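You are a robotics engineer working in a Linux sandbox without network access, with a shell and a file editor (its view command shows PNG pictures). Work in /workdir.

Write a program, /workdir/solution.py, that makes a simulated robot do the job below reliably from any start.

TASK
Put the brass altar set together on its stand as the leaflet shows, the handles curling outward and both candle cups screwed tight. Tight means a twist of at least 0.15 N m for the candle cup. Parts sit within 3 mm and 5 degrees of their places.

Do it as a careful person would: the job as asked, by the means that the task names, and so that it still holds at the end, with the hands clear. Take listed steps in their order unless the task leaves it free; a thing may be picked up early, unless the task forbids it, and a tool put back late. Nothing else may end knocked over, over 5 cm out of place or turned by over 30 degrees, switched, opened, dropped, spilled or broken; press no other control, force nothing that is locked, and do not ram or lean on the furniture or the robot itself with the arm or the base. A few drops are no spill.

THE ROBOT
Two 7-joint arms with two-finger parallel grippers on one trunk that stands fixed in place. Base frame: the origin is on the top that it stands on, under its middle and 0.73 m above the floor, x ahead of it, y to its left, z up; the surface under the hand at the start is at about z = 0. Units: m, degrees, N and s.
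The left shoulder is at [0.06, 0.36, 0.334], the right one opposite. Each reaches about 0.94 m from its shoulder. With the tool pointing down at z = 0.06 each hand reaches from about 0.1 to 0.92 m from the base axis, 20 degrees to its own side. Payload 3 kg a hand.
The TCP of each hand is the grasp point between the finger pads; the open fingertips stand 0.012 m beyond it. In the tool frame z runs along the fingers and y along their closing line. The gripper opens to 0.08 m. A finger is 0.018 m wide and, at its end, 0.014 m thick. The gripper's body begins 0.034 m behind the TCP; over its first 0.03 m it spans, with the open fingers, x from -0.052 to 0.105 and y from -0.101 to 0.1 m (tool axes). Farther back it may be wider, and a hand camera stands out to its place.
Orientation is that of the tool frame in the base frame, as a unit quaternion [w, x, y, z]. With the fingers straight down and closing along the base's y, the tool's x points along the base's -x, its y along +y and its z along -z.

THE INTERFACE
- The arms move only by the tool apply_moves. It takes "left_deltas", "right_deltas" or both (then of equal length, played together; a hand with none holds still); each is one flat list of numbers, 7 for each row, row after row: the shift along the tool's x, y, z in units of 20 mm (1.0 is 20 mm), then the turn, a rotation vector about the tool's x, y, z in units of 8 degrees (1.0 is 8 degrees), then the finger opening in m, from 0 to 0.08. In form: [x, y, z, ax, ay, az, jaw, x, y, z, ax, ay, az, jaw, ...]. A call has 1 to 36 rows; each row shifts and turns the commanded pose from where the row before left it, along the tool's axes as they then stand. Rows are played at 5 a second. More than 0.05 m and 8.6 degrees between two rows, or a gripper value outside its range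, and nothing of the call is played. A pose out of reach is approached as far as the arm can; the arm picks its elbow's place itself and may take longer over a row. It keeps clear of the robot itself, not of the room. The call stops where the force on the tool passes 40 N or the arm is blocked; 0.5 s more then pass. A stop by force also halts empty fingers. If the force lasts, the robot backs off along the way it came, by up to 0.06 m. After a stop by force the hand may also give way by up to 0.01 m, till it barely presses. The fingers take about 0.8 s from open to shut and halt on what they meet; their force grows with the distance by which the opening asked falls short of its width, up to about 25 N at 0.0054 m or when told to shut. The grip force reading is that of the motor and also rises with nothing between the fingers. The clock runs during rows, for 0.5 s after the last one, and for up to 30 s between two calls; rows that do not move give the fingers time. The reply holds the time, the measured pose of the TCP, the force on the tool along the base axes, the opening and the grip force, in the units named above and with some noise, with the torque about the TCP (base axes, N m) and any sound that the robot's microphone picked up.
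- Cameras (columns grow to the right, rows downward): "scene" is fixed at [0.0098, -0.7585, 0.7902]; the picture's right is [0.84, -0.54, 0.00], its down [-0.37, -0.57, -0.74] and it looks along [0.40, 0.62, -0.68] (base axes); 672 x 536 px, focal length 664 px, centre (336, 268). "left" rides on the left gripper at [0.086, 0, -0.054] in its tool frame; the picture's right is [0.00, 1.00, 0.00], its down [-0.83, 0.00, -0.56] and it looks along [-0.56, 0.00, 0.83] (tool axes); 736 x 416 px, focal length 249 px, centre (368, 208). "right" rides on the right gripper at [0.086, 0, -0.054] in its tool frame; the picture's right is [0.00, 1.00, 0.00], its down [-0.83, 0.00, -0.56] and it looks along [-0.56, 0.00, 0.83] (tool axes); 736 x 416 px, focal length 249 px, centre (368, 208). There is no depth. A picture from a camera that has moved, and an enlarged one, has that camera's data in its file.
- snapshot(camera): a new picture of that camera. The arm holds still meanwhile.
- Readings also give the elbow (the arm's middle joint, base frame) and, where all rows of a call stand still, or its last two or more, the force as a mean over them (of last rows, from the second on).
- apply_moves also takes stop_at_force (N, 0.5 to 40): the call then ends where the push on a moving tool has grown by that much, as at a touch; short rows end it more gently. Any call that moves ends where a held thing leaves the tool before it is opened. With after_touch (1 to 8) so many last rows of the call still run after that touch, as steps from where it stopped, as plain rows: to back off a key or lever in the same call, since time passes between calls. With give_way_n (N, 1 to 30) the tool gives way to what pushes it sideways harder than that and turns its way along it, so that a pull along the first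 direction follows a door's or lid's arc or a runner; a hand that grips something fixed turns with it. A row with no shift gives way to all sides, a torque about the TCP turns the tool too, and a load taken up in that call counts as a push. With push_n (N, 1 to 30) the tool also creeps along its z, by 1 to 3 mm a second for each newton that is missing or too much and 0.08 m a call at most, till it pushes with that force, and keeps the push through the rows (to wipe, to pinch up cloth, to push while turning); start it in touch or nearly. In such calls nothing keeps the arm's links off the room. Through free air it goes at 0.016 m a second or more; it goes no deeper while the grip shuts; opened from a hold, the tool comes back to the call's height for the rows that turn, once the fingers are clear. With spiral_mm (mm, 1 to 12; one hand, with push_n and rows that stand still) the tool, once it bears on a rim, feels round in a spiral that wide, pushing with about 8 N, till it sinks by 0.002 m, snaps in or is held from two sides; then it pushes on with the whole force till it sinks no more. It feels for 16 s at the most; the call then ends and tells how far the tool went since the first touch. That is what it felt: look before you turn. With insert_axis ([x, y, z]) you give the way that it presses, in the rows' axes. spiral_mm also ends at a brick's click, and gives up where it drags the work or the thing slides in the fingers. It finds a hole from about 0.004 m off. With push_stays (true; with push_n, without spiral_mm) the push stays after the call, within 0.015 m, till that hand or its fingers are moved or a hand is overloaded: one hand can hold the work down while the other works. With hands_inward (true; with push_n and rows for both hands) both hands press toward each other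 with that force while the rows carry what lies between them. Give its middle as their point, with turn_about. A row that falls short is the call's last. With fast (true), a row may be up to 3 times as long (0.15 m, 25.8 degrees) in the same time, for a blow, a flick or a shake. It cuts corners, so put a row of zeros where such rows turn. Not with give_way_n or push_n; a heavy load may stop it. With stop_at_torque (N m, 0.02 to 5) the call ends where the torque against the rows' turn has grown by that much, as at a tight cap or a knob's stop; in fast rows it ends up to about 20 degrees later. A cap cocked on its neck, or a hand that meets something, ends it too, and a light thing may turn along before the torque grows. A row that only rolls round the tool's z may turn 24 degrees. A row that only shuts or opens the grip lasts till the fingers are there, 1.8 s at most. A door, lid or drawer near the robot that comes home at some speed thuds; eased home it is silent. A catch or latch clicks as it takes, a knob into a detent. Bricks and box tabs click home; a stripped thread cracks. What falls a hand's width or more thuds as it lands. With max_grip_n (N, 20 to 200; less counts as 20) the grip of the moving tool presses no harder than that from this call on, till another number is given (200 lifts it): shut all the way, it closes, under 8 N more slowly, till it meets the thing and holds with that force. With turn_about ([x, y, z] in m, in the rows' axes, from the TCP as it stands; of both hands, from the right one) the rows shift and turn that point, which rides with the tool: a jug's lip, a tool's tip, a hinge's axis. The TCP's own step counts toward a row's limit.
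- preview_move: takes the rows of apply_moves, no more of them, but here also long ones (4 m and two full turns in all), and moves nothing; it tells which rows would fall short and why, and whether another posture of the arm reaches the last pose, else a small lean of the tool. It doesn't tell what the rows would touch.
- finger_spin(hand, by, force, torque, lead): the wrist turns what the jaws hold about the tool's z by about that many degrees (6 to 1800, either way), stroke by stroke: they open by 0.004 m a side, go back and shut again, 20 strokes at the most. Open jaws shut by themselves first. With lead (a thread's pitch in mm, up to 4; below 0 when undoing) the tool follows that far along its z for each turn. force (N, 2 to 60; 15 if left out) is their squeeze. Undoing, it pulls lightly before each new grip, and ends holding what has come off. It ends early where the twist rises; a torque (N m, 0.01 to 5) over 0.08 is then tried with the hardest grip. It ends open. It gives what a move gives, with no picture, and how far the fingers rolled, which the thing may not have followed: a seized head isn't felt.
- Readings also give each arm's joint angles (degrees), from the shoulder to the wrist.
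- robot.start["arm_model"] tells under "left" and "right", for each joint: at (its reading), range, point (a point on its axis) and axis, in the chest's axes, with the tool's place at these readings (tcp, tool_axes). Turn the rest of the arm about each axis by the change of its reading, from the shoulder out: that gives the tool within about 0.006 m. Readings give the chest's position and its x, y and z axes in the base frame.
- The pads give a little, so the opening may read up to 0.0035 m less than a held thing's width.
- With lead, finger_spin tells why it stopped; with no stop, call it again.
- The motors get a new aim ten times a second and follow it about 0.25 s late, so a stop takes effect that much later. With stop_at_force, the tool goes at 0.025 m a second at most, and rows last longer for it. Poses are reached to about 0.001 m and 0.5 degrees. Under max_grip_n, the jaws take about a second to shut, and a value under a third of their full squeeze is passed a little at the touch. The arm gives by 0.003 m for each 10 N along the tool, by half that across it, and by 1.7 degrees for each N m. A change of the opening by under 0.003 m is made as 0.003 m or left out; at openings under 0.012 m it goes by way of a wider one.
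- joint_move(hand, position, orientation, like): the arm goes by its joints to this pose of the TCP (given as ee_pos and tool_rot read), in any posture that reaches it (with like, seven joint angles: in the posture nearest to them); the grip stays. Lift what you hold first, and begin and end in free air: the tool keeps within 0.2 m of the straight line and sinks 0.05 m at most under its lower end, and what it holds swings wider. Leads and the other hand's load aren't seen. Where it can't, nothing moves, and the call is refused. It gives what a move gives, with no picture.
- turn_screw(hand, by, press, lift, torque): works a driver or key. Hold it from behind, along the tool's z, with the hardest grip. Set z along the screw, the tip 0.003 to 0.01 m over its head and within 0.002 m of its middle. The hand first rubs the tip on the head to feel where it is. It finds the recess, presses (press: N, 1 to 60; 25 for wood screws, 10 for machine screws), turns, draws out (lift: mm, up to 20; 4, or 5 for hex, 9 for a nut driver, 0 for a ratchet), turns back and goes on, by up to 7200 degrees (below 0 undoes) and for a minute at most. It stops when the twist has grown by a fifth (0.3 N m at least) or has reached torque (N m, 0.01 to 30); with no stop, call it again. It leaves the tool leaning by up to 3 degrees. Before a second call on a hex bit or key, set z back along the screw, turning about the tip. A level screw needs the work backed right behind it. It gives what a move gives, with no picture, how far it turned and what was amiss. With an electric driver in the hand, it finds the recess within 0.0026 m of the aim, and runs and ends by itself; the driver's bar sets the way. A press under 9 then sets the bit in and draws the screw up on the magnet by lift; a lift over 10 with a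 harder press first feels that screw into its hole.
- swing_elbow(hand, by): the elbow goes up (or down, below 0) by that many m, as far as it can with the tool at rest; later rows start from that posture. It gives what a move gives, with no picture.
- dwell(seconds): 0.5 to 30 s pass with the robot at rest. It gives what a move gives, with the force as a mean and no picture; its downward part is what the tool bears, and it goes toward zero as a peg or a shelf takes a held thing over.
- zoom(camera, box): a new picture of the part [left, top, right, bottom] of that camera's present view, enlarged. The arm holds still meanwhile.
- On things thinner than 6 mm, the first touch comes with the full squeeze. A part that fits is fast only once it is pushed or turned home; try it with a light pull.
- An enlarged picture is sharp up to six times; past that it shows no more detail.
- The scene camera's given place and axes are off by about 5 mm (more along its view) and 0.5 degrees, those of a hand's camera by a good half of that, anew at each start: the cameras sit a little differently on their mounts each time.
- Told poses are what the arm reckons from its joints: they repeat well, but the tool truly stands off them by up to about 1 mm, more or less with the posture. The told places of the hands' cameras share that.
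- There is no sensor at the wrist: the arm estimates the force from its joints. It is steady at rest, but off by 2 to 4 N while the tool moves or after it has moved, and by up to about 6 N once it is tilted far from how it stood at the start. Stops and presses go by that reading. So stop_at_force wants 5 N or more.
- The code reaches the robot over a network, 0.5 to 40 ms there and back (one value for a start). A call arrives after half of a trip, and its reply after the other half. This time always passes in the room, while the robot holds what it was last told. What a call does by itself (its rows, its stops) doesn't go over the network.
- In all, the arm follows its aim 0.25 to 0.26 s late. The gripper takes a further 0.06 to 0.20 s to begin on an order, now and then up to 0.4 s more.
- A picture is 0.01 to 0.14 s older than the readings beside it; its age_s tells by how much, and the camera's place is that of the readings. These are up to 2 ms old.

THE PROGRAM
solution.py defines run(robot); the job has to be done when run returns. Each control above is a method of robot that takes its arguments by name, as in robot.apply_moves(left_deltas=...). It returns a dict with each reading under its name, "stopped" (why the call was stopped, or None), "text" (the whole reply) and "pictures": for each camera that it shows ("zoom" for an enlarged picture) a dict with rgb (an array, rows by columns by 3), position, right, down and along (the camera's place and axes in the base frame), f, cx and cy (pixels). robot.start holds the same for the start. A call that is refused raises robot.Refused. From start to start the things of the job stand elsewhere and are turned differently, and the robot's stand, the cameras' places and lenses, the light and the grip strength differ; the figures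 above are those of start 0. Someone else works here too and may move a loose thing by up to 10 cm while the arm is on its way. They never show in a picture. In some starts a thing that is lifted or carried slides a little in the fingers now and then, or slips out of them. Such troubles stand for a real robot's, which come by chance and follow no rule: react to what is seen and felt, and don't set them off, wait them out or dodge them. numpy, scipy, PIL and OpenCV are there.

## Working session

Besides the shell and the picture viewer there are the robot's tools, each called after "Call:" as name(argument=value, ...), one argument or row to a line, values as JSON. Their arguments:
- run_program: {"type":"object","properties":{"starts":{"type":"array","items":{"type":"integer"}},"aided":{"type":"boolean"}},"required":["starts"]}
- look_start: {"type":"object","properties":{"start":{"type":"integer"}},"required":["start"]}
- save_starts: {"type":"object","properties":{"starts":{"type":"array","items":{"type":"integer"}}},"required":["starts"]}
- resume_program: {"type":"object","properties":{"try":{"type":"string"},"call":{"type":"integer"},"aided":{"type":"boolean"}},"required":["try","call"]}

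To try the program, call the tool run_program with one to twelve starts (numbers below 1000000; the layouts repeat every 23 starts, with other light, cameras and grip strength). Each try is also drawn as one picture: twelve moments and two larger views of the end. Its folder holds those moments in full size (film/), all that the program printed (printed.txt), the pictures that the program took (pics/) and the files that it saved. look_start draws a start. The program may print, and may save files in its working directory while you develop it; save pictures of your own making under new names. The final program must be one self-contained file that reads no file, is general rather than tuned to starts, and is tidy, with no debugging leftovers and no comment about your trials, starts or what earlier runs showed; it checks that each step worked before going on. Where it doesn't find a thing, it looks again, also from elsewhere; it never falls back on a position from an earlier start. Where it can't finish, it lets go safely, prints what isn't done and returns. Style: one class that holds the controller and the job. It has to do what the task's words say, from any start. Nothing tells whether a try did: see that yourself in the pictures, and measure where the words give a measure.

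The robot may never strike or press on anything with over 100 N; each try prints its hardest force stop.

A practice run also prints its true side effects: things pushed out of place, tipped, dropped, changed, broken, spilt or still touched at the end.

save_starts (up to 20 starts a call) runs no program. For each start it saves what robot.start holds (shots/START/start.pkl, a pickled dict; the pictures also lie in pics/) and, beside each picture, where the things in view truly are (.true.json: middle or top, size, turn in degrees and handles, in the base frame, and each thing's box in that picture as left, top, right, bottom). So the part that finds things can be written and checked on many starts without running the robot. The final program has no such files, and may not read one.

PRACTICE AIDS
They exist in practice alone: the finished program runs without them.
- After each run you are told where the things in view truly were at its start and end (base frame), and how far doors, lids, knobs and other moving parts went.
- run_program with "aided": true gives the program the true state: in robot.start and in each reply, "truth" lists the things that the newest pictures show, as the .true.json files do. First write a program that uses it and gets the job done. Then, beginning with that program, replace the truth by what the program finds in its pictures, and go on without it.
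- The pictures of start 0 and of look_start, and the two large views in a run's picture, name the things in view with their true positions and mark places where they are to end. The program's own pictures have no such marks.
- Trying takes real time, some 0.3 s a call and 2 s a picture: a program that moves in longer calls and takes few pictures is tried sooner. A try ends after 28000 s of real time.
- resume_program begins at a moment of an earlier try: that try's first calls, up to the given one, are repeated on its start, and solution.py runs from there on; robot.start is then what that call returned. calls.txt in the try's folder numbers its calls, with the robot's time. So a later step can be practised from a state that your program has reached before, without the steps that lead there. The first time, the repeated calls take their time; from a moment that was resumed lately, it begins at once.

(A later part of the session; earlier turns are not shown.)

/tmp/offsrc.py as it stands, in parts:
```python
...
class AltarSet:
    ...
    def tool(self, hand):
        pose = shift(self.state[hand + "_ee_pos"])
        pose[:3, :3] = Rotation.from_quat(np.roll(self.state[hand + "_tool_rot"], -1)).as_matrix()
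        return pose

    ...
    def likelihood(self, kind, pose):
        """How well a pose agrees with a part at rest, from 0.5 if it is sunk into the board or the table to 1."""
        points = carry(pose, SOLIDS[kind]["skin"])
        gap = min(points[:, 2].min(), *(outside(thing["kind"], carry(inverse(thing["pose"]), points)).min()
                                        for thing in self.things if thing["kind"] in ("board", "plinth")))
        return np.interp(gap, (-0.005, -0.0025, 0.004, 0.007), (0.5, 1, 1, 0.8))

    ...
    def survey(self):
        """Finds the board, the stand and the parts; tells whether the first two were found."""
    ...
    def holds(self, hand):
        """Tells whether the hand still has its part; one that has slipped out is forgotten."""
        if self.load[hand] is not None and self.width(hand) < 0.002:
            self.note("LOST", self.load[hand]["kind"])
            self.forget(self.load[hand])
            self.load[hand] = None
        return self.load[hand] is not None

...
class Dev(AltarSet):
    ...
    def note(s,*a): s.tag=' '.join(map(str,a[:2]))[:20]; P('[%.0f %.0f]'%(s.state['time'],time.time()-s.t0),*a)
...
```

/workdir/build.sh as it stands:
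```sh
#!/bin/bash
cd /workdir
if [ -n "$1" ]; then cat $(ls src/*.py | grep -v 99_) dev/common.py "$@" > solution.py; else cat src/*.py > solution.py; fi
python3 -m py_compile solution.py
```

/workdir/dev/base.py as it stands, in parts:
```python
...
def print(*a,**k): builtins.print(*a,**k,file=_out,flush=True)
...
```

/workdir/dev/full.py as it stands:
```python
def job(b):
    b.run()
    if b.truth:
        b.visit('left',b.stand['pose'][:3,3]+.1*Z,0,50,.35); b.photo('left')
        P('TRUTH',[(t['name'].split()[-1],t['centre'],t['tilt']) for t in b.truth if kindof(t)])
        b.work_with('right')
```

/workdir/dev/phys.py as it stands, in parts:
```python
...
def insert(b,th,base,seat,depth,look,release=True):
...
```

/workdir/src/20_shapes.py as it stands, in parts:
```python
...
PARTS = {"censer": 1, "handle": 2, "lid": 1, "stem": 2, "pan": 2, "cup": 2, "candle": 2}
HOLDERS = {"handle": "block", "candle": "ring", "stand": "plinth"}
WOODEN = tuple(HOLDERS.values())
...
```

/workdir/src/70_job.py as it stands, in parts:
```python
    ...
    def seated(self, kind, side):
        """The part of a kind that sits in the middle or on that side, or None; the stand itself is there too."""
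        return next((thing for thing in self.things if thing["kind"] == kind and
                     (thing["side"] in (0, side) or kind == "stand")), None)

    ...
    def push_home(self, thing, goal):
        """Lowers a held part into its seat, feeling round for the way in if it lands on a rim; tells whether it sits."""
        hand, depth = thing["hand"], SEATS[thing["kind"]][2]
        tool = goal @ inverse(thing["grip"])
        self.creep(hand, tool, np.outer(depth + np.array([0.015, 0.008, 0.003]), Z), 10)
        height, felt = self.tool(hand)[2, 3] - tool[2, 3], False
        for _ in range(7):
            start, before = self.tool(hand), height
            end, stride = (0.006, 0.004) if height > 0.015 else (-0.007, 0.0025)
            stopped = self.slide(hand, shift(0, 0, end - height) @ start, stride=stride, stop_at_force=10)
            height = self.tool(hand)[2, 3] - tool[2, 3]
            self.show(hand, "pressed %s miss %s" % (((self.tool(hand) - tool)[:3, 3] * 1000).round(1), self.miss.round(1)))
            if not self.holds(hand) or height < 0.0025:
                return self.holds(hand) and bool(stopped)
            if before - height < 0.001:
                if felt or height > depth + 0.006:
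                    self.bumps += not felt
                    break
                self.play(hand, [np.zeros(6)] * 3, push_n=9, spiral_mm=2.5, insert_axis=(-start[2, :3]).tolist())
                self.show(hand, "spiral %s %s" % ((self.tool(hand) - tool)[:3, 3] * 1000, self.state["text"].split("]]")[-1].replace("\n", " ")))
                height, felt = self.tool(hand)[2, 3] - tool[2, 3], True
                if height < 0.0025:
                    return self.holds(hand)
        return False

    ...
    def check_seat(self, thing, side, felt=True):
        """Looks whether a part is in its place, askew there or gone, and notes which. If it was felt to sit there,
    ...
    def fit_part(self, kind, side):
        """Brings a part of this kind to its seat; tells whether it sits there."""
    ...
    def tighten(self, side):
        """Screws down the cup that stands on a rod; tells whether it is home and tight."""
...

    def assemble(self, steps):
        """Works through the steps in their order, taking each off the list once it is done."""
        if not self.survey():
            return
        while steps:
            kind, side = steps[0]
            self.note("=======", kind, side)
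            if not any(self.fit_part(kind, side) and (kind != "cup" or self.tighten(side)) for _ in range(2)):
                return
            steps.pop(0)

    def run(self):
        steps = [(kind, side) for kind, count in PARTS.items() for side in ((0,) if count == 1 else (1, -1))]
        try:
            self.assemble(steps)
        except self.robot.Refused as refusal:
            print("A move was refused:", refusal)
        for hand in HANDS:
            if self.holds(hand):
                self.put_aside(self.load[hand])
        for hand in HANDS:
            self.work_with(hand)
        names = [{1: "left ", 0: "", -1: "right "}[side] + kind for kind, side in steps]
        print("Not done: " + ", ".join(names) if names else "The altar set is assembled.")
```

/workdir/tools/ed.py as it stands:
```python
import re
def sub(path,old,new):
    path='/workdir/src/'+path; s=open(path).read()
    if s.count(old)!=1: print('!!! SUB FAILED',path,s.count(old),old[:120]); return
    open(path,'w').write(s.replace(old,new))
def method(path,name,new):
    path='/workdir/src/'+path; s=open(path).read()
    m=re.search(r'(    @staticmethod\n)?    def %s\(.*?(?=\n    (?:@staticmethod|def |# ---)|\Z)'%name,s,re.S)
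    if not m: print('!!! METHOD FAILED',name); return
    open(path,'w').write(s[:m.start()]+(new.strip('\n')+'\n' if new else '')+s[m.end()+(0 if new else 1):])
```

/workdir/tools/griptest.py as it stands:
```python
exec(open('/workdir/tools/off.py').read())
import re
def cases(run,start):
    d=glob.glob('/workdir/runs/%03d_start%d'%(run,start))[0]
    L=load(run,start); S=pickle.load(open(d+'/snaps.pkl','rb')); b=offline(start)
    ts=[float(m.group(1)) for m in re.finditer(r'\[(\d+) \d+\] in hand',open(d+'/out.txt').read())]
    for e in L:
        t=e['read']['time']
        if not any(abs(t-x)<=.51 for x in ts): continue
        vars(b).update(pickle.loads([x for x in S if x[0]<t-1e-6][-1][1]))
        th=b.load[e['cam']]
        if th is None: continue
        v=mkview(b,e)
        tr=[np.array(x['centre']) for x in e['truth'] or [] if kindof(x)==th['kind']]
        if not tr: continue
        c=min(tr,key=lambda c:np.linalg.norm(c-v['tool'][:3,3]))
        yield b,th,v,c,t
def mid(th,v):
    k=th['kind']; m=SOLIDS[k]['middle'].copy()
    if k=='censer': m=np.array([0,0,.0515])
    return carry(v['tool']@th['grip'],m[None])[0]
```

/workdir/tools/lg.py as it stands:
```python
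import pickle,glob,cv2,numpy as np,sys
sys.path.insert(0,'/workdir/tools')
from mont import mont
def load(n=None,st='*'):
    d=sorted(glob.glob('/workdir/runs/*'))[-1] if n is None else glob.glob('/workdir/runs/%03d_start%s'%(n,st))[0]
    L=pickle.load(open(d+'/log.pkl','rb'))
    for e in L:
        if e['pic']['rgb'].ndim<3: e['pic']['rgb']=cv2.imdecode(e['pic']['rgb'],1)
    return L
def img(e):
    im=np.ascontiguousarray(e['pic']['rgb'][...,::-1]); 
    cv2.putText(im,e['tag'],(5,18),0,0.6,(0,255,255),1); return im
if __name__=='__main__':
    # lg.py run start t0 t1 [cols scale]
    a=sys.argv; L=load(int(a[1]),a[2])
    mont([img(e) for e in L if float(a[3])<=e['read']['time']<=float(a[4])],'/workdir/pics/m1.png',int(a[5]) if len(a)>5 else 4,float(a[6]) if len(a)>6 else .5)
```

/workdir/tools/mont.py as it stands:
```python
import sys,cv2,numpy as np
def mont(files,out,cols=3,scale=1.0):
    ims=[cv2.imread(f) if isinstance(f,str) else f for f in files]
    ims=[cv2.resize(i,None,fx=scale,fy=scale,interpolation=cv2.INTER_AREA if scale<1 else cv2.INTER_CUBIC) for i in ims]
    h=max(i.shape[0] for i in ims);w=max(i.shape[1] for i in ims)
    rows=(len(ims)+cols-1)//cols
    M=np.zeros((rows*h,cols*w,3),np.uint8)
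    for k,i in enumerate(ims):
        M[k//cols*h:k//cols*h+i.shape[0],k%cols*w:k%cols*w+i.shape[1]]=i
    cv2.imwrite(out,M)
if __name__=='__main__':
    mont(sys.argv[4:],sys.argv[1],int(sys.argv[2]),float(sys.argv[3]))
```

View /workdir/pics/m1.png

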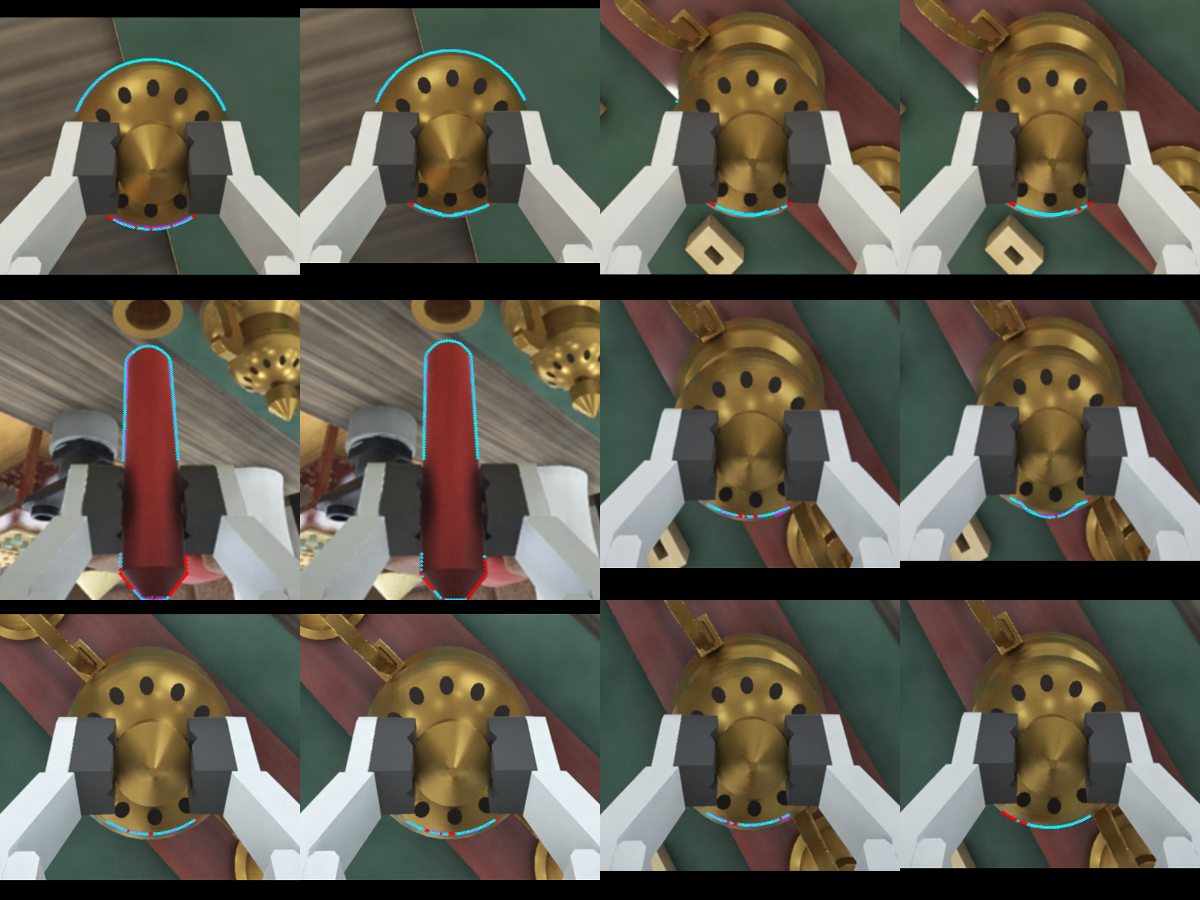

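```bash
cd /workdir
cat > /tmp/e1.py <<'E'
exec(open('/workdir/tools/ed.py').read())
sub('70_job.py','''        height, felt = self.tool(hand)[2, 3] - tool[2, 3], False
''','''        height, felt = self.tool(hand)[2, 3] - tool[2, 3], False
        home = np.clip(0.15 * depth, 0.0025, 0.0045)
''')
sub('70_job.py','''            if not self.holds(hand) or height < 0.0025:
                return self.holds(hand) and bool(stopped)
''','''            if not self.holds(hand) or height < (home if stopped else 0):
                return self.holds(hand) and bool(stopped)
''')
sub('70_job.py','''                if height < 0.0025:
                    return self.holds(hand)
''','''                if height < home:
                    return self.holds(hand)
''')
method('70_job.py','assemble','''    def assemble(self, steps):
        """Works through the steps in their order, taking each off the list once it is done."""
        while steps:
            kind, side = steps[0]
            self.note("=======", kind, side)
            if not any(self.fit_part(kind, side) and (kind != "cup" or self.tighten(side)) for _ in range(2)):
                return
            steps.pop(0)

    def upset(self):
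        """The steps of the loosely fitted parts on top that no longer sit in their places."""
        self.note("======= review")
        return [(kind, side) for kind, side in STEPS if kind in ("handle", "lid", "candle")
                and not self.check_seat(self.seated(kind, side), side)]
''')
sub('70_job.py','''        steps = [(kind, side) for kind, count in PARTS.items() for side in ((0,) if count == 1 else (1, -1))]
        try:
            self.assemble(steps)
''','''        steps = list(STEPS)
        try:
            if self.survey():
                self.assemble(steps)
            if not steps:
                steps = self.upset()
                self.assemble(steps)
''')
sub('20_shapes.py','''HOLDERS = {''','''STEPS = [(kind, side) for kind, count in PARTS.items() for side in ((0,) if count == 1 else (1, -1))]
HOLDERS = {''')
E
python3 /tmp/e1.py; ./build.sh dev/full.py; cat > tools/sumup.sh <<'E'
#!/bin/bash
# RUN : short summary of each start
for d in /workdir/runs/$(printf %03d $1)_start*; do
 echo "== $(basename $d): $(tail -1 $d/printed.txt | cut -c1-120) | lost $(grep -c LOST $d/out.txt) spiral $(grep -c spiral $d/out.txt) askew $(grep -c 'askew' $d/out.txt) gone $(grep -c '] gone' $d/out.txt) wrongw $(grep -c 'wrong width' $d/out.txt) stopped $(grep -c 'travel stopped' $d/out.txt) refused $(grep -c 'refused' $d/out.txt) lowered $(grep -c lowered $d/out.txt) seatNone $(grep -c 'seat [a-z]* None' $d/out.txt) notthere $(grep -c 'not there' $d/out.txt)"
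done
E
chmod +x tools/sumup.sh
```

```text
(no output)
```

Call:
run_program(
  starts=[29,36,43,25,27,32,34,38,44,46],
  aided=true,
)

```text
start 29: the program ran to its end; ended at 1091 s after 705 calls; force stops 0; side effects: none; picture: runs/032_start29/film.png
truly, at the start (base frame, m): brass censer middle [0.473, 0.27, 0.064], turned -90.0 degrees; censer handle middle [0.45, 0.077, 0.049], turned 90.0 degrees; censer handle middle [0.45, -0.087, 0.049], turned -90.0 degrees; censer lid middle [0.327, -0.407, 0.04], turned -41.0 degrees; candlestick stem middle [0.241, -0.106, 0.045], turned -76.0 degrees; drip pan middle [0.321, 0.37, 0.021], turned 39.0 degrees; red candle middle [0.45, 0.155, 0.05], turned -90.0 degrees; candlestick stem middle [0.481, -0.429, 0.045], turned 40.0 degrees; drip pan middle [0.501, -0.337, 0.022], turned -23.0 degrees; red candle middle [0.45, -0.165, 0.05], turned -90.0 degrees; candle cup middle [0.399, 0.258, 0.026], turned -32.0 degrees; candle cup middle [0.511, -0.266, 0.026], turned -80.0 degrees; altar set leaflet middle [0.64, -0.005, 0.133], turned -90.0 degrees; felt board middle [0.375, -0.005, 0.014], turned -90.0 degrees; rosewood stand middle [0.335, -0.005, 0.085], turned -90.0 degrees
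truly, at the end (base frame, m): brass censer middle [0.335, -0.005, 0.081], turned -90.0 degrees; censer handle middle [0.336, 0.047, 0.13], turned 90.0 degrees; censer handle middle [0.336, -0.057, 0.13], turned -90.0 degrees; censer lid middle [0.335, -0.006, 0.152], turned 23.0 degrees; candlestick stem middle [0.335, 0.116, 0.097], turned -52.0 degrees; drip pan middle [0.335, 0.116, 0.139], turned 98.0 degrees; red candle middle [0.336, 0.116, 0.201], turned -105.0 degrees; candlestick stem middle [0.336, -0.127, 0.097], turned 48.0 degrees; drip pan middle [0.335, -0.127, 0.139], turned 10.0 degrees; red candle middle [0.335, -0.127, 0.201], turned -91.0 degrees; candle cup middle [0.335, 0.117, 0.164], turned 45.0 degrees; candle cup middle [0.335, -0.127, 0.164], turned -41.0 degrees
truly, parts that move: herb spinner crank turns from 0 (shut) to 360 (open) degrees: -0 at the start, -0 to -0 on the way, -0 at the end
The altar set is assembled.

start 36: the program ran to its end; ended at 1165 s after 754 calls; force stops 0; side effects: none; picture: runs/032_start36/film.png
truly, at the start (base frame, m): brass censer middle [0.373, 0.369, 0.064], turned 143.0 degrees; censer handle middle [0.45, 0.077, 0.049], turned 90.0 degrees; censer handle middle [0.45, -0.087, 0.049], turned -90.0 degrees; censer lid middle [0.317, -0.382, 0.04], turned 97.0 degrees; candlestick stem middle [0.347, 0.252, 0.045], turned 38.0 degrees; drip pan middle [0.245, 0.271, 0.021], turned 51.0 degrees; red candle middle [0.45, 0.155, 0.05], turned -90.0 degrees; candlestick stem middle [0.471, -0.312, 0.045], turned 48.0 degrees; drip pan middle [0.393, -0.326, 0.021], turned -7.0 degrees; red candle middle [0.45, -0.165, 0.05], turned -90.0 degrees; candle cup middle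 [0.486, 0.418, 0.026], turned -135.0 degrees; candle cup middle [0.39, -0.492, 0.014], turned 93.0 degrees; altar set leaflet middle [0.64, -0.005, 0.133], turned -90.0 degrees; rosewood stand middle [0.335, -0.005, 0.085], turned -90.0 degrees; felt board middle [0.375, -0.005, 0.014], turned -90.0 degrees
truly, at the end (base frame, m): brass censer middle [0.332, -0.01, 0.081], turned -91.0 degrees; censer handle middle [0.334, 0.042, 0.13], turned 89.0 degrees; censer handle middle [0.331, -0.063, 0.13], turned -91.0 degrees; censer lid middle [0.333, -0.011, 0.152], turned 161.0 degrees; candlestick stem middle [0.335, 0.113, 0.097], turned 21.0 degrees; drip pan middle [0.336, 0.113, 0.139], turned -11.0 degrees; red candle middle [0.335, 0.113, 0.201], turned -105.0 degrees; candlestick stem middle [0.329, -0.131, 0.097], turned 52.0 degrees; drip pan middle [0.329, -0.132, 0.139], turned 7.0 degrees; red candle middle [0.329, -0.132, 0.201], turned -90.0 degrees; candle cup middle [0.335, 0.112, 0.164], turned 14.0 degrees; candle cup middle [0.329, -0.132, 0.164], turned 120.0 degrees; herb spinner crank middle [0.503, 0.735, 0.248], turned to -0.0 degrees (shut 0.0, open 360.0); lime middle [0.23, 0.68, 0.111], turned -80.0 degrees; kumquat middle [0.31, 0.68, 0.105], turned -93.0 degrees; sponge middle [0.25, 0.77, 0.106]
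truly, parts that move: herb spinner crank turns from 0 (shut) to 360 (open) degrees: -0 at the start, -0 to -0 on the way, -0 at the end
The altar set is assembled.

start 43: the program ran to its end; ended at 1172 s after 736 calls; force stops 0; side effects: none; picture: runs/032_start43/film.png
truly, at the start (base frame, m): brass censer middle [0.434, 0.393, 0.064], turned 14.0 degrees; censer handle middle [0.45, 0.176, 0.049], turned 90.0 degrees; censer handle middle [0.45, 0.013, 0.049], turned -90.0 degrees; censer lid middle [0.265, -0.145, 0.04], turned -138.0 degrees; candlestick stem middle [0.305, 0.483, 0.045], turned 174.0 degrees; drip pan middle [0.233, 0.339, 0.021], turned -81.0 degrees; red candle middle [0.45, 0.255, 0.05], turned -90.0 degrees; candlestick stem middle [0.464, -0.324, 0.045], turned -130.0 degrees; drip pan middle [0.434, -0.141, 0.021], turned 155.0 degrees; red candle middle [0.45, -0.065, 0.05], turned -90.0 degrees; candle cup middle [0.557, 0.392, 0.014], turned 76.0 degrees; candle cup middle [0.379, -0.375, 0.014], turned -101.0 degrees; altar set leaflet middle [0.64, 0.095, 0.133], turned -90.0 degrees; felt board middle [0.375, 0.095, 0.014], turned -90.0 degrees; rosewood stand middle [0.335, 0.095, 0.085], turned -90.0 degrees
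truly, at the end (base frame, m): brass censer middle [0.335, 0.095, 0.081], turned -90.0 degrees; censer handle middle [0.335, 0.148, 0.13], turned 89.0 degrees; censer handle middle [0.334, 0.043, 0.13], turned -90.0 degrees; censer lid middle [0.334, 0.095, 0.152], turned -123.0 degrees; candlestick stem middle [0.336, 0.216, 0.097], turned 166.0 degrees; drip pan middle [0.337, 0.216, 0.139], turned -68.0 degrees; red candle middle [0.337, 0.217, 0.201], turned 44.0 degrees; candlestick stem middle [0.335, -0.027, 0.097], turned -102.0 degrees; drip pan middle [0.335, -0.027, 0.139], turned 169.0 degrees; red candle middle [0.335, -0.027, 0.201], turned -75.0 degrees; candle cup middle [0.336, 0.217, 0.164], turned -85.0 degrees; candle cup middle [0.335, -0.027, 0.164], turned 120.0 degrees
The altar set is assembled.

start 25: the program ran to its end; ended at 1079 s after 695 calls; force stops 0; side effects: none; picture: runs/032_start25/film.png
truly, at the start (base frame, m): brass censer middle [0.47, 0.395, 0.064], turned -90.0 degrees; censer handle middle [0.45, 0.077, 0.049], turned 90.0 degrees; censer handle middle [0.45, -0.087, 0.049], turned -90.0 degrees; censer lid middle [0.324, -0.409, 0.04], turned 94.0 degrees; candlestick stem middle [0.297, 0.39, 0.045], turned 129.0 degrees; drip pan middle [0.25, 0.284, 0.021], turned 105.0 degrees; red candle middle [0.45, 0.155, 0.05], turned -90.0 degrees; candlestick stem middle [0.483, -0.232, 0.045], turned -15.0 degrees; drip pan middle [0.407, -0.402, 0.021], turned 98.0 degrees; red candle middle [0.45, -0.165, 0.05], turned -90.0 degrees; candle cup middle [0.387, 0.412, 0.026], turned -170.0 degrees; candle cup middle [0.39, -0.254, 0.026], turned 43.0 degrees; altar set leaflet middle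 [0.64, -0.005, 0.133], turned -90.0 degrees; felt board middle [0.375, -0.005, 0.014], turned -90.0 degrees; rosewood stand middle [0.335, -0.005, 0.085], turned -90.0 degrees
truly, at the end (base frame, m): brass censer middle [0.334, -0.004, 0.081], turned -90.0 degrees; censer handle middle [0.334, 0.048, 0.13], turned 90.0 degrees; censer handle middle [0.334, -0.056, 0.13], turned -90.0 degrees; censer lid middle [0.333, -0.004, 0.152], turned 153.0 degrees; candlestick stem middle [0.335, 0.116, 0.097], turned 159.0 degrees; drip pan middle [0.335, 0.117, 0.139], turned 61.0 degrees; red candle middle [0.335, 0.117, 0.201], turned -105.0 degrees; candlestick stem middle [0.334, -0.127, 0.097], turned -30.0 degrees; drip pan middle [0.335, -0.127, 0.139], turned 144.0 degrees; red candle middle [0.335, -0.127, 0.201], turned -90.0 degrees; candle cup middle [0.335, 0.117, 0.164], turned -33.0 degrees; candle cup middle [0.334, -0.127, 0.164], turned -32.0 degrees
truly, parts that move: herb spinner crank turns from 0 (shut) to 360 (open) degrees: -0 at the start, -0 to -0 on the way, -0 at the end
The altar set is assembled.

start 27: the program ran to its end; ended at 1078 s after 680 calls; force stops 0; side effects: none; picture: runs/032_start27/film.png
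truly, at the start (base frame, m): brass censer middle [0.475, 0.351, 0.064], turned 122.0 degrees; censer handle middle [0.45, 0.077, 0.049], turned 90.0 degrees; censer handle middle [0.45, -0.087, 0.049], turned -90.0 degrees; censer lid middle [0.327, -0.373, 0.04], turned -134.0 degrees; candlestick stem middle [0.234, -0.011, 0.045], turned -174.0 degrees; drip pan middle [0.325, 0.382, 0.021], turned -176.0 degrees; red candle middle [0.45, 0.155, 0.05], turned -90.0 degrees; candlestick stem middle [0.506, -0.353, 0.045], turned -87.0 degrees; drip pan middle [0.432, -0.387, 0.021], turned -96.0 degrees; red candle middle [0.45, -0.165, 0.05], turned -90.0 degrees; candle cup middle [0.379, 0.255, 0.026], turned -109.0 degrees; candle cup middle [0.396, -0.229, 0.026], turned 61.0 degrees; altar set leaflet middle [0.64, -0.005, 0.133], turned -90.0 degrees; felt board middle [0.375, -0.005, 0.014], turned -90.0 degrees; rosewood stand middle [0.335, -0.005, 0.085], turned -90.0 degrees
truly, at the end (base frame, m): brass censer middle [0.334, -0.005, 0.081], turned -90.0 degrees; censer handle middle [0.335, 0.048, 0.13], turned 90.0 degrees; censer handle middle [0.334, -0.057, 0.13], turned -90.0 degrees; censer lid middle [0.333, -0.005, 0.152], turned -74.0 degrees; candlestick stem middle [0.334, 0.117, 0.097], turned -174.0 degrees; drip pan middle [0.334, 0.117, 0.139], turned -115.0 degrees; red candle middle [0.335, 0.117, 0.201], turned -105.0 degrees; candlestick stem middle [0.333, -0.128, 0.097], turned -103.0 degrees; drip pan middle [0.333, -0.127, 0.139], turned -52.0 degrees; red candle middle [0.333, -0.127, 0.201], turned -90.0 degrees; candle cup middle [0.335, 0.117, 0.164], turned -5.0 degrees; candle cup middle [0.333, -0.127, 0.164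], turned 13.0 degrees; herb spinner crank middle [0.503, 0.735, 0.248], turned to -0.0 degrees (shut 0.0, open 360.0); kumquat middle [0.31, 0.68, 0.105], turned -93.0 degrees
truly, parts that move: herb spinner crank turns from 0 (shut) to 360 (open) degrees: -0 at the start, -0 to -0 on the way, -0 at the end
The altar set is assembled.

start 32: the program ran to its end; ended at 1016 s after 685 calls; force stops 0; side effects: none; picture: runs/032_start32/film.png
truly, at the start (base frame, m): brass censer middle [0.473, 0.27, 0.064], turned -90.0 degrees; censer handle middle [0.45, 0.077, 0.049], turned 90.0 degrees; censer handle middle [0.45, -0.087, 0.049], turned -90.0 degrees; censer lid middle [0.353, -0.391, 0.04], turned -97.0 degrees; candlestick stem middle [0.33, 0.215, 0.045], turned -90.0 degrees; drip pan middle [0.279, 0.289, 0.021], turned -35.0 degrees; red candle middle [0.45, 0.155, 0.05], turned -90.0 degrees; candlestick stem middle [0.357, -0.298, 0.045], turned -30.0 degrees; drip pan middle [0.476, -0.231, 0.021], turned 171.0 degrees; red candle middle [0.45, -0.165, 0.05], turned -90.0 degrees; candle cup middle [0.419, 0.386, 0.026], turned 58.0 degrees; candle cup middle [0.44, -0.384, 0.026], turned -124.0 degrees; altar set leaflet middle [0.64, -0.005, 0.133], turned -90.0 degrees; rosewood stand middle [0.335, -0.005, 0.085], turned -90.0 degrees; felt board middle [0.375, -0.005, 0.014], turned -90.0 degrees
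truly, at the end (base frame, m): brass censer middle [0.334, -0.006, 0.081], turned -89.0 degrees; censer handle middle [0.333, 0.046, 0.13], turned 91.0 degrees; censer handle middle [0.334, -0.058, 0.13], turned -90.0 degrees; censer lid middle [0.334, -0.006, 0.152], turned -36.0 degrees; candlestick stem middle [0.334, 0.116, 0.097], turned -67.0 degrees; drip pan middle [0.334, 0.117, 0.139], turned -88.0 degrees; red candle middle [0.334, 0.116, 0.201], turned -105.0 degrees; candlestick stem middle [0.334, -0.128, 0.097], turned -59.0 degrees; drip pan middle [0.333, -0.128, 0.139], turned 171.0 degrees; red candle middle [0.334, -0.127, 0.201], turned -91.0 degrees; candle cup middle [0.334, 0.116, 0.164], turned -48.0 degrees; candle cup middle [0.334, -0.128, 0.164], turned 50.0 degrees
truly, parts that move: herb spinner crank turns from 0 (shut) to 360 (open) degrees: -0 at the start, -0 to -0 on the way, -0 at the end
The altar set is assembled.

start 34: the program ran to its end; ended at 1056 s after 649 calls; force stops 0; side effects: none; picture: runs/032_start34/film.png
truly, at the start (base frame, m): brass censer middle [0.393, 0.342, 0.064], turned -153.0 degrees; censer handle middle [0.45, 0.177, 0.049], turned 90.0 degrees; censer handle middle [0.45, 0.013, 0.049], turned -90.0 degrees; censer lid middle [0.295, -0.125, 0.04], turned 65.0 degrees; candlestick stem middle [0.248, 0.279, 0.045], turned 154.0 degrees; drip pan middle [0.314, 0.535, 0.017], turned 51.0 degrees; red candle middle [0.45, 0.255, 0.05], turned -90.0 degrees; candlestick stem middle [0.397, -0.156, 0.045], turned 30.0 degrees; drip pan middle [0.467, -0.228, 0.021], turned -180.0 degrees; red candle middle [0.45, -0.065, 0.05], turned -90.0 degrees; candle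 cup middle [0.477, 0.47, 0.026], turned 63.0 degrees; candle cup middle [0.462, -0.132, 0.026], turned -142.0 degrees; altar set leaflet middle [0.64, 0.095, 0.133], turned -90.0 degrees; rosewood stand middle [0.335, 0.095, 0.085], turned -90.0 degrees; felt board middle [0.375, 0.095, 0.014], turned -90.0 degrees
truly, at the end (base frame, m): brass censer middle [0.335, 0.095, 0.081], turned -90.0 degrees; censer handle middle [0.335, 0.148, 0.13], turned 91.0 degrees; censer handle middle [0.335, 0.043, 0.13], turned -90.0 degrees; censer lid middle [0.334, 0.095, 0.152], turned 80.0 degrees; candlestick stem middle [0.335, 0.217, 0.097], turned 172.0 degrees; drip pan middle [0.335, 0.217, 0.139], turned 105.0 degrees; red candle middle [0.335, 0.217, 0.201], turned -73.0 degrees; candlestick stem middle [0.336, -0.026, 0.097], turned 23.0 degrees; drip pan middle [0.336, -0.026, 0.139], turned -180.0 degrees; red candle middle [0.336, -0.027, 0.201], turned -75.0 degrees; candle cup middle [0.335, 0.217, 0.164], turned 16.0 degrees; candle cup middle [0.335, -0.027, 0.164], turned -3.0 degrees; lime middle [0.23, 0.78, 0.111], turned -80.0 degrees; kumquat middle [0.31, 0.78, 0.105], turned -93.0 degrees
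The altar set is assembled.

start 38: the program ran to its end; ended at 1305 s after 842 calls; force stops 1, the hardest at 40 N; side effects: none; picture: runs/032_start38/film.png
truly, at the start (base frame, m): brass censer middle [0.485, 0.385, 0.064], turned 70.0 degrees; censer handle middle [0.45, 0.127, 0.049], turned 90.0 degrees; censer handle middle [0.45, -0.037, 0.049], turned -90.0 degrees; censer lid middle [0.31, -0.402, 0.034], turned 139.0 degrees; candlestick stem middle [0.254, 0.399, 0.045], turned 32.0 degrees; drip pan middle [0.266, 0.333, 0.021], turned -84.0 degrees; red candle middle [0.45, 0.205, 0.05], turned -90.0 degrees; candlestick stem middle [0.359, -0.226, 0.045], turned -38.0 degrees; drip pan middle [0.447, -0.349, 0.021], turned -2.0 degrees; red candle middle [0.45, -0.115, 0.05], turned -90.0 degrees; candle cup middle [0.37, 0.434, 0.026], turned 171.0 degrees; candle cup middle [0.379, -0.284, 0.026], turned -114.0 degrees; altar set leaflet middle [0.642, 0.028, 0.133], turned -90.0 degrees; rosewood stand middle [0.335, 0.045, 0.085], turned -90.0 degrees; felt board middle [0.375, 0.045, 0.014], turned -90.0 degrees
truly, at the end (base frame, m): brass censer middle [0.333, 0.04, 0.081], turned -91.0 degrees; censer handle middle [0.334, 0.093, 0.13], turned 89.0 degrees; censer handle middle [0.332, -0.012, 0.13], turned -91.0 degrees; censer lid middle [0.332, 0.04, 0.152], turned -154.0 degrees; candlestick stem middle [0.336, 0.163, 0.097], turned -16.0 degrees; drip pan middle [0.336, 0.163, 0.139], turned -55.0 degrees; red candle middle [0.335, 0.163, 0.201], turned 74.0 degrees; candlestick stem middle [0.33, -0.081, 0.097], turned -38.0 degrees; drip pan middle [0.33, -0.082, 0.139], turned 41.0 degrees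; red candle middle [0.331, -0.081, 0.201], turned 104.0 degrees; candle cup middle [0.335, 0.163, 0.164], turned -13.0 degrees; candle cup middle [0.33, -0.081, 0.164], turned 28.0 degrees
The altar set is assembled.

start 44: the program ran to its end; ended at 1136 s after 727 calls; force stops 1, the hardest at 40 N; side effects: none; picture: runs/032_start44/film.png
truly, at the start (base frame, m): brass censer middle [0.628, 0.518, 0.042], turned 111.0 degrees; censer handle middle [0.45, 0.226, 0.049], turned 90.0 degrees; censer handle middle [0.45, 0.063, 0.049], turned -90.0 degrees; censer lid middle [0.326, -0.15, 0.04], turned 167.0 degrees; candlestick stem middle [0.294, 0.353, 0.045], turned -94.0 degrees; drip pan middle [0.25, 0.439, 0.021], turned -120.0 degrees; red candle middle [0.45, 0.305, 0.05], turned -90.0 degrees; candlestick stem middle [0.482, -0.215, 0.045], turned 81.0 degrees; drip pan middle [0.459, -0.293, 0.017], turned 71.0 degrees; red candle middle [0.45, -0.015, 0.05], turned -90.0 degrees; candle cup middle [0.456, 0.603, 0.018], turned 95.0 degrees; candle cup middle [0.39, -0.147, 0.026], turned 88.0 degrees; altar set leaflet middle [0.64, 0.145, 0.133], turned -90.0 degrees; rosewood stand middle [0.335, 0.145, 0.085], turned -90.0 degrees; felt board middle [0.375, 0.145, 0.014], turned -90.0 degrees; herb spinner crank middle [0.503, 0.885, 0.248], turned to -0.0 degrees (shut 0.0, open 360.0)
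truly, at the end (base frame, m): brass censer middle [0.336, 0.145, 0.081], turned -90.0 degrees; censer handle middle [0.336, 0.197, 0.13], turned 90.0 degrees; censer handle middle [0.336, 0.093, 0.13], turned -90.0 degrees; censer lid middle [0.336, 0.145, 0.152], turned -179.0 degrees; candlestick stem middle [0.336, 0.266, 0.097], turned -124.0 degrees; drip pan middle [0.336, 0.266, 0.139], turned -105.0 degrees; red candle middle [0.336, 0.267, 0.201], turned -60.0 degrees; candlestick stem middle [0.336, 0.022, 0.097], turned 80.0 degrees; drip pan middle [0.336, 0.023, 0.139], turned -165.0 degrees; red candle middle [0.336, 0.022, 0.201], turned -90.0 degrees; candle cup middle [0.335, 0.267, 0.164], turned -40.0 degrees; candle cup middle [0.335, 0.023, 0.164], turned -21.0 degrees; herb spinner crank middle [0.503, 0.885, 0.248], turned to -0.0 degrees (shut 0.0, open 360.0); lime middle [0.23, 0.83, 0.111], turned -80.0 degrees; kumquat middle [0.31, 0.83, 0.105], turned -93.0 degrees
truly, parts that move: herb spinner crank turns from 0 (shut) to 360 (open) degrees: -0 at the start, -0 to -0 on the way, -0 at the end
The altar set is assembled.

start 46: the program ran to its end; ended at 564 s after 363 calls; force stops 0; side effects: none; picture: runs/032_start46/film.png
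truly, at the start (base frame, m): brass censer middle [0.631, 0.329, 0.042], turned 97.0 degrees; censer handle middle [0.45, 0.077, 0.049], turned 90.0 degrees; censer handle middle [0.45, -0.086, 0.049], turned -90.0 degrees; censer lid middle [0.284, -0.397, 0.04], turned 67.0 degrees; candlestick stem middle [0.295, 0.49, 0.015], turned 175.0 degrees; drip pan middle [0.255, 0.259, 0.021], turned 28.0 degrees; red candle middle [0.45, 0.155, 0.05], turned -90.0 degrees; red candle middle [0.45, -0.165, 0.05], turned -90.0 degrees; candle cup middle [0.399, 0.235, 0.026], turned 43.0 degrees; candle cup middle [0.503, -0.286, 0.026], turned 39.0 degrees; altar set leaflet middle [0.64, -0.005, 0.133], turned -90.0 degrees; felt board middle [0.375, -0.005, 0.014], turned -90.0 degrees; rosewood stand middle [0.335, -0.005, 0.085], turned -90.0 degrees
truly, at the end (base frame, m): brass censer middle [0.482, 0.335, 0.064], turned 101.0 degrees; censer handle middle [0.45, 0.076, 0.049], turned 90.0 degrees; censer handle middle [0.45, -0.086, 0.049], turned -90.0 degrees; censer lid middle [0.284, -0.397, 0.04], turned 67.0 degrees; candlestick stem middle [0.295, 0.49, 0.015], turned 175.0 degrees; drip pan middle [0.255, 0.259, 0.021], turned 28.0 degrees; red candle middle [0.45, 0.155, 0.05], turned -90.0 degrees; candlestick stem middle [0.464, -0.512, 0.015], turned 0.0 degrees; drip pan middle [0.423, -0.371, 0.021], turned -177.0 degrees; red candle middle [0.45, -0.165, 0.05], turned -90.0 degrees; candle cup middle [0.399, 0.235, 0.026], turned 43.0 degrees; candle cup middle [0.503, -0.286, 0.026], turned 39.0 degrees; herb spinner crank middle [0.503, 0.735, 0.248], turned to -0.0 degrees (shut 0.0, open 360.0); lime middle [0.23, 0.68, 0.111], turned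 -80.0 degrees; kumquat middle [0.31, 0.68, 0.105], turned -93.0 degrees; sponge middle [0.25, 0.77, 0.106]
truly, parts that move: herb spinner crank turns from 0 (shut) to 360 (open) degrees: -0 at the start, -0 to -0 on the way, -0 at the end
Not done: censer, left handle, right handle, lid, left stem, right stem, left pan, right pan, left cup, right cup, left candle, right candle
```

```bash
cd /workdir; tools/sumup.sh 32 | cut -c1-170; awk '/======= censer/{f=1} f' runs/032_start46/out.txt | cut -c1-200 | head -60
```

```text
== 032_start25: The altar set is assembled. | lost 0 spiral 2 askew 8 gone 1 wrongw 0 stopped 0 refused 0 lowered 0 seatNone 0 notthere 0
== 032_start27: The altar set is assembled. | lost 0 spiral 1 askew 8 gone 0 wrongw 0 stopped 0 refused 0 lowered 0 seatNone 0 notthere 0
== 032_start29: The altar set is assembled. | lost 0 spiral 0 askew 9 gone 0 wrongw 0 stopped 0 refused 0 lowered 0 seatNone 0 notthere 0
== 032_start32: The altar set is assembled. | lost 0 spiral 1 askew 11 gone 0 wrongw 0 stopped 0 refused 0 lowered 0 seatNone 0 notthere 0
== 032_start34: The altar set is assembled. | lost 0 spiral 1 askew 4 gone 0 wrongw 0 stopped 0 refused 0 lowered 0 seatNone 0 notthere 0
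== 032_start36: The altar set is assembled. | lost 0 spiral 5 askew 8 gone 0 wrongw 0 stopped 0 refused 0 lowered 0 seatNone 0 notthere 0
== 032_start38: The altar set is assembled. | lost 0 spiral 5 askew 7 gone 0 wrongw 0 stopped 0 refused 0 lowered 0 seatNone 1 notthere 0
== 032_start43: The altar set is assembled. | lost 0 spiral 3 askew 5 gone 0 wrongw 0 stopped 0 refused 0 lowered 0 seatNone 0 notthere 0
== 032_start44: The altar set is assembled. | lost 0 spiral 0 askew 7 gone 0 wrongw 0 stopped 0 refused 0 lowered 0 seatNone 0 notthere 0
== 032_start46: Not done: censer, left handle, right handle, lid, left stem, right stem, left pan, right pan, left cup, right cup, left  | lost 1 spiral 0 askew 1 gone 0 
[198 470] ======= censer 0
[229 497] inspect censer [0.632 0.33  0.041] 3 censer 0.77 0.95 [0.584 0.331 0.057] lean 109.4 censer109 5690/0.77/0.97 censer109 5691/0.77/0.97 censer109 5693/0.77/0.97
[229 501] plan censer 2 1 inf inf
[229 504] plan censer 2 4 inf 4.5
[246 513] approach censer left -70 open 0.06899999999999999 cost 0.8
[247 514] measure censer 0.76 590 [-1.563 -1.467  0.67 ] 0.2
[253 518] at grip None [ 0.004 -0.727 -0.35 ]
[256 522] lifted left [0.669 0.328 0.09 ] F [-0.6, 1.6, -2.7] w 0.0512 q [-29  67  47  67 -26 100  15] 
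[256 523] in hand censer 0.83 525 foot [ 0.892 -1.074  1.736] [-0.09  -0.695 -0.162] w 0.0512
[256 523] carry 0.6
[263 533] travel stopped: stopped (left hand): the held thing left the tool; the commanded pose is now the measured one
[263 533] LOST censer
[263 534] measure censer 0.00 429 [ 0. -0. -0.] 0.0
[280 548] measure censer 0.00 1201 [-0.01   0.006 -0.005] 0.0
[280 549] askew? 0.00 1182 [ 0.069 -0.026  7.024] lean 0.1 fill 0.00
[280 549] not there censer
[312 580] spot [0.631 0.23  0.026] censer 0.41 0.94 2 censer91 3024/0.41/0.49 censer92 3024/0.40/0.49 censer101 2786/0.31/0.49
[332 600] inspect censer [0.612 0.209 0.041] 3 censer 0.50 0.92 [0.592 0.161 0.041] lean 90.0 censer90 5105/0.50/0.67 censer90 5105/0.50/0.67 censer90 5105/0.49/0.67
[353 627] inspect censer [0.612 0.209 0.041] 6 censer 0.49 0.92 [0.592 0.161 0.041] lean 90.5 censer91 10831/0.49/0.68 censer91 10831/0.49/0.68 censer91 10832/0.49/0.68
[378 652] inspect censer [0.612 0.208 0.04 ] 6 censer 0.59 0.92 [0.592 0.16  0.041] lean 90.4 censer90 12916/0.59/0.77 censer90 12916/0.59/0.77 censer90 12916/0.59/0.77
[410 678] inspect censer [0.611 0.208 0.04 ] 3 censer 0.50 0.92 [0.592 0.161 0.041] lean 90.7 censer91 5501/0.50/0.70 censer90 5509/0.50/0.70 censer91 5501/0.50/0.70
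[429 700] inspect censer [0.612 0.209 0.041] 6 censer 0.51 0.92 [0.592 0.161 0.041] lean 90.7 censer91 11376/0.51/0.71 censer91 11378/0.51/0.71 censer91 11377/0.51/0.71
[429 706] plan censer 2 1 1.6 1.6
[447 712] approach censer left -20 open 0.06899999999999999 cost 0.9
[448 713] measure censer 0.76 463 [-0.121 -0.934 -0.469] 0.4
[453 717] at grip None [-0.265 -0.111  0.07 ]
[457 721] lifted left [0.627 0.246 0.102] F [-0.2, 0.3, -2.9] w 0.052 q [-6 47  0 95 56 90 29] 
[457 722] in hand censer 0.01 412 foot [0.017 0.003 0.035] [-0.  0. -0.] w 0.052
[457 722] carry 1.1
[464 732] in hand censer 0.03 276 foot [ 0.108 -0.023  0.121] [ 0.02  -0.002 -0.017] w 0.0512
[464 732] measure stand 0.90 443 [ 0.123 -0.26  -0.024] 0.0
[468 738] pressed [ 0.4 -0.6 20.6] miss [0.1 0.1 0.6] left [ 0.335 -0.005  0.142] F [0.3, 2.8, -3.7] w 0.0512 q [ 53   4  -6 152 -54   7  70] stopped in row 3 (left hand): the force on the tool change
[474 750] in hand censer 0.04 397 foot [ 0.179 -0.14   0.248] [ 0.045 -0.006 -0.038] w 0.0512
[474 750] carry 0.6
[481 760] in hand censer 0.02 278 foot [-0.075 -0.05  -0.024] [-0.004  0.     0.005] w 0.0512
[481 760] measure stand 0.92 439 [ 0.315 -0.205  0.324] 0.0
[485 766] pressed [-0.1 -0.5 20.2] miss [-0.  -0.2 -0.6] left [ 0.335 -0.005  0.142] F [1.1, 1.5, -3.7] w 0.0512 q [ 51   4  -4 153 -51   7  67] stopped in row 3 (left hand): the force on the tool cha
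[492 776] in hand censer 0.07 405 foot [-0.365  0.276 -0.196] [-0.038 -0.002  0.044] w 0.0512
[492 776] carry 0.6
[498 785] in hand censer 0.10 279 foot [-0.082  0.155 -0.003] [-0.017  0.     0.011] w 0.0512
[498 785] measure stand 0.91 439 [-0.2   -0.048 -0.108] 0.0
[503 791] pressed [ 0.4 -1.2 16.7] miss [ 0.8 -1.   4.1] left [ 0.335 -0.006  0.139] F [-0.2, 0.7, -3.2] w 0.0512 q [ 52   5  -6 152 -54   7  70] stopped in row 2 (left hand): the force on the tool ch
[504 793] pressed [ 0.3 -0.7 16.6] miss [ 0.8 -1.   4.1] left [ 0.335 -0.005  0.138] F [1.0, 0.7, -3.4] w 0.0512 q [ 52   5  -6 152 -54   7  70] stopped in row 3 (left hand): the force on the tool cha
[511 803] in hand censer 0.09 405 foot [-0.395  0.163 -0.241] [-0.035 -0.001  0.047] w 0.0512
[511 803] carry 0.6
[518 812] in hand censer 0.09 277 foot [-0.256 -0.016 -0.068] [ 0.008 -0.01  -0.007] w 0.0512
[518 812] measure stand 0.93 436 [-0.043  0.102 -0.236] 0.0
[522 820] pressed [ 0.5 -0.2 16.7] miss [ 0.2 -0.2  2.1] left [ 0.335 -0.005  0.138] F [0.8, 1.5, -3.1] w 0.0512 q [ 52   5  -5 152 -53   7  68] stopped in row 2 (left hand): the force on the tool cha
[529 831] in hand censer 0.10 401 foot [-0.463  0.211 -0.286] [-0.043 -0.001  0.056] w 0.0512
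[529 831] carry 0.7
[540 847] in hand censer 0.09 369 foot [-0.497  0.095 -0.12 ] [-0.002 -0.013  0.001] w 0.0512
[543 853] set down [-1.163 -0.213  9.027] left [0.491 0.335 0.114] F [-1.1, -0.4, -2.3] w 0.0512 q [   1   13    3  136   -1   51 -180] stopped in row 2 (left hand): the force on the tool changed by a
TRUTH [('censer', [0.482, 0.335, 0.064], 0), ('handle', [0.45, 0.076, 0.049], 0), ('handle', [0.45, -0.086, 0.049], 0), ('lid', [0.284, -0.397, 0.04], 0), ('stem', [0.295, 0.49, 0.015], 90), ('pan', [
```

```bash
cd /workdir && python3 - <<'E'
import sys; sys.path.insert(0,'tools')
from lg import *
L=load(32,'46')
T=[min(L,key=lambda e:abs(e['read']['time']-t)) for t in (256,419,424,429,448,457,464,474,540)]
mont([img(e) for e in T],'/workdir/pics/m1.png',3,.6)
for e in T: print(e['tag'],[(t['centre'],t['tilt'],t['yaw']) for t in e['truth'] if t['name']=='brass censer'])
E
```

```text
256 lifted left [([0.629, 0.328, 0.101], 108, 97.0)]
419 inspect censer [([0.611, 0.208, 0.041], 90, -23.0)]
424 inspect censer [([0.611, 0.208, 0.041], 90, -23.0)]
429 inspect censer [([0.611, 0.208, 0.041], 90, -23.0)]
448 approach censer [([0.611, 0.208, 0.041], 90, -23.0)]
457 lifted left [([0.622, 0.226, 0.056], 25, -6.0)]
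464 carry 1.1 [([0.353, -0.015, 0.104], 16, -106.0)]
474 pressed [ 0.4 -0.6 2 [([0.365, -0.274, 0.112], 10, -105.0)]
540 carry 0.7 [([0.484, 0.336, 0.104], 0, 101.0)]
```

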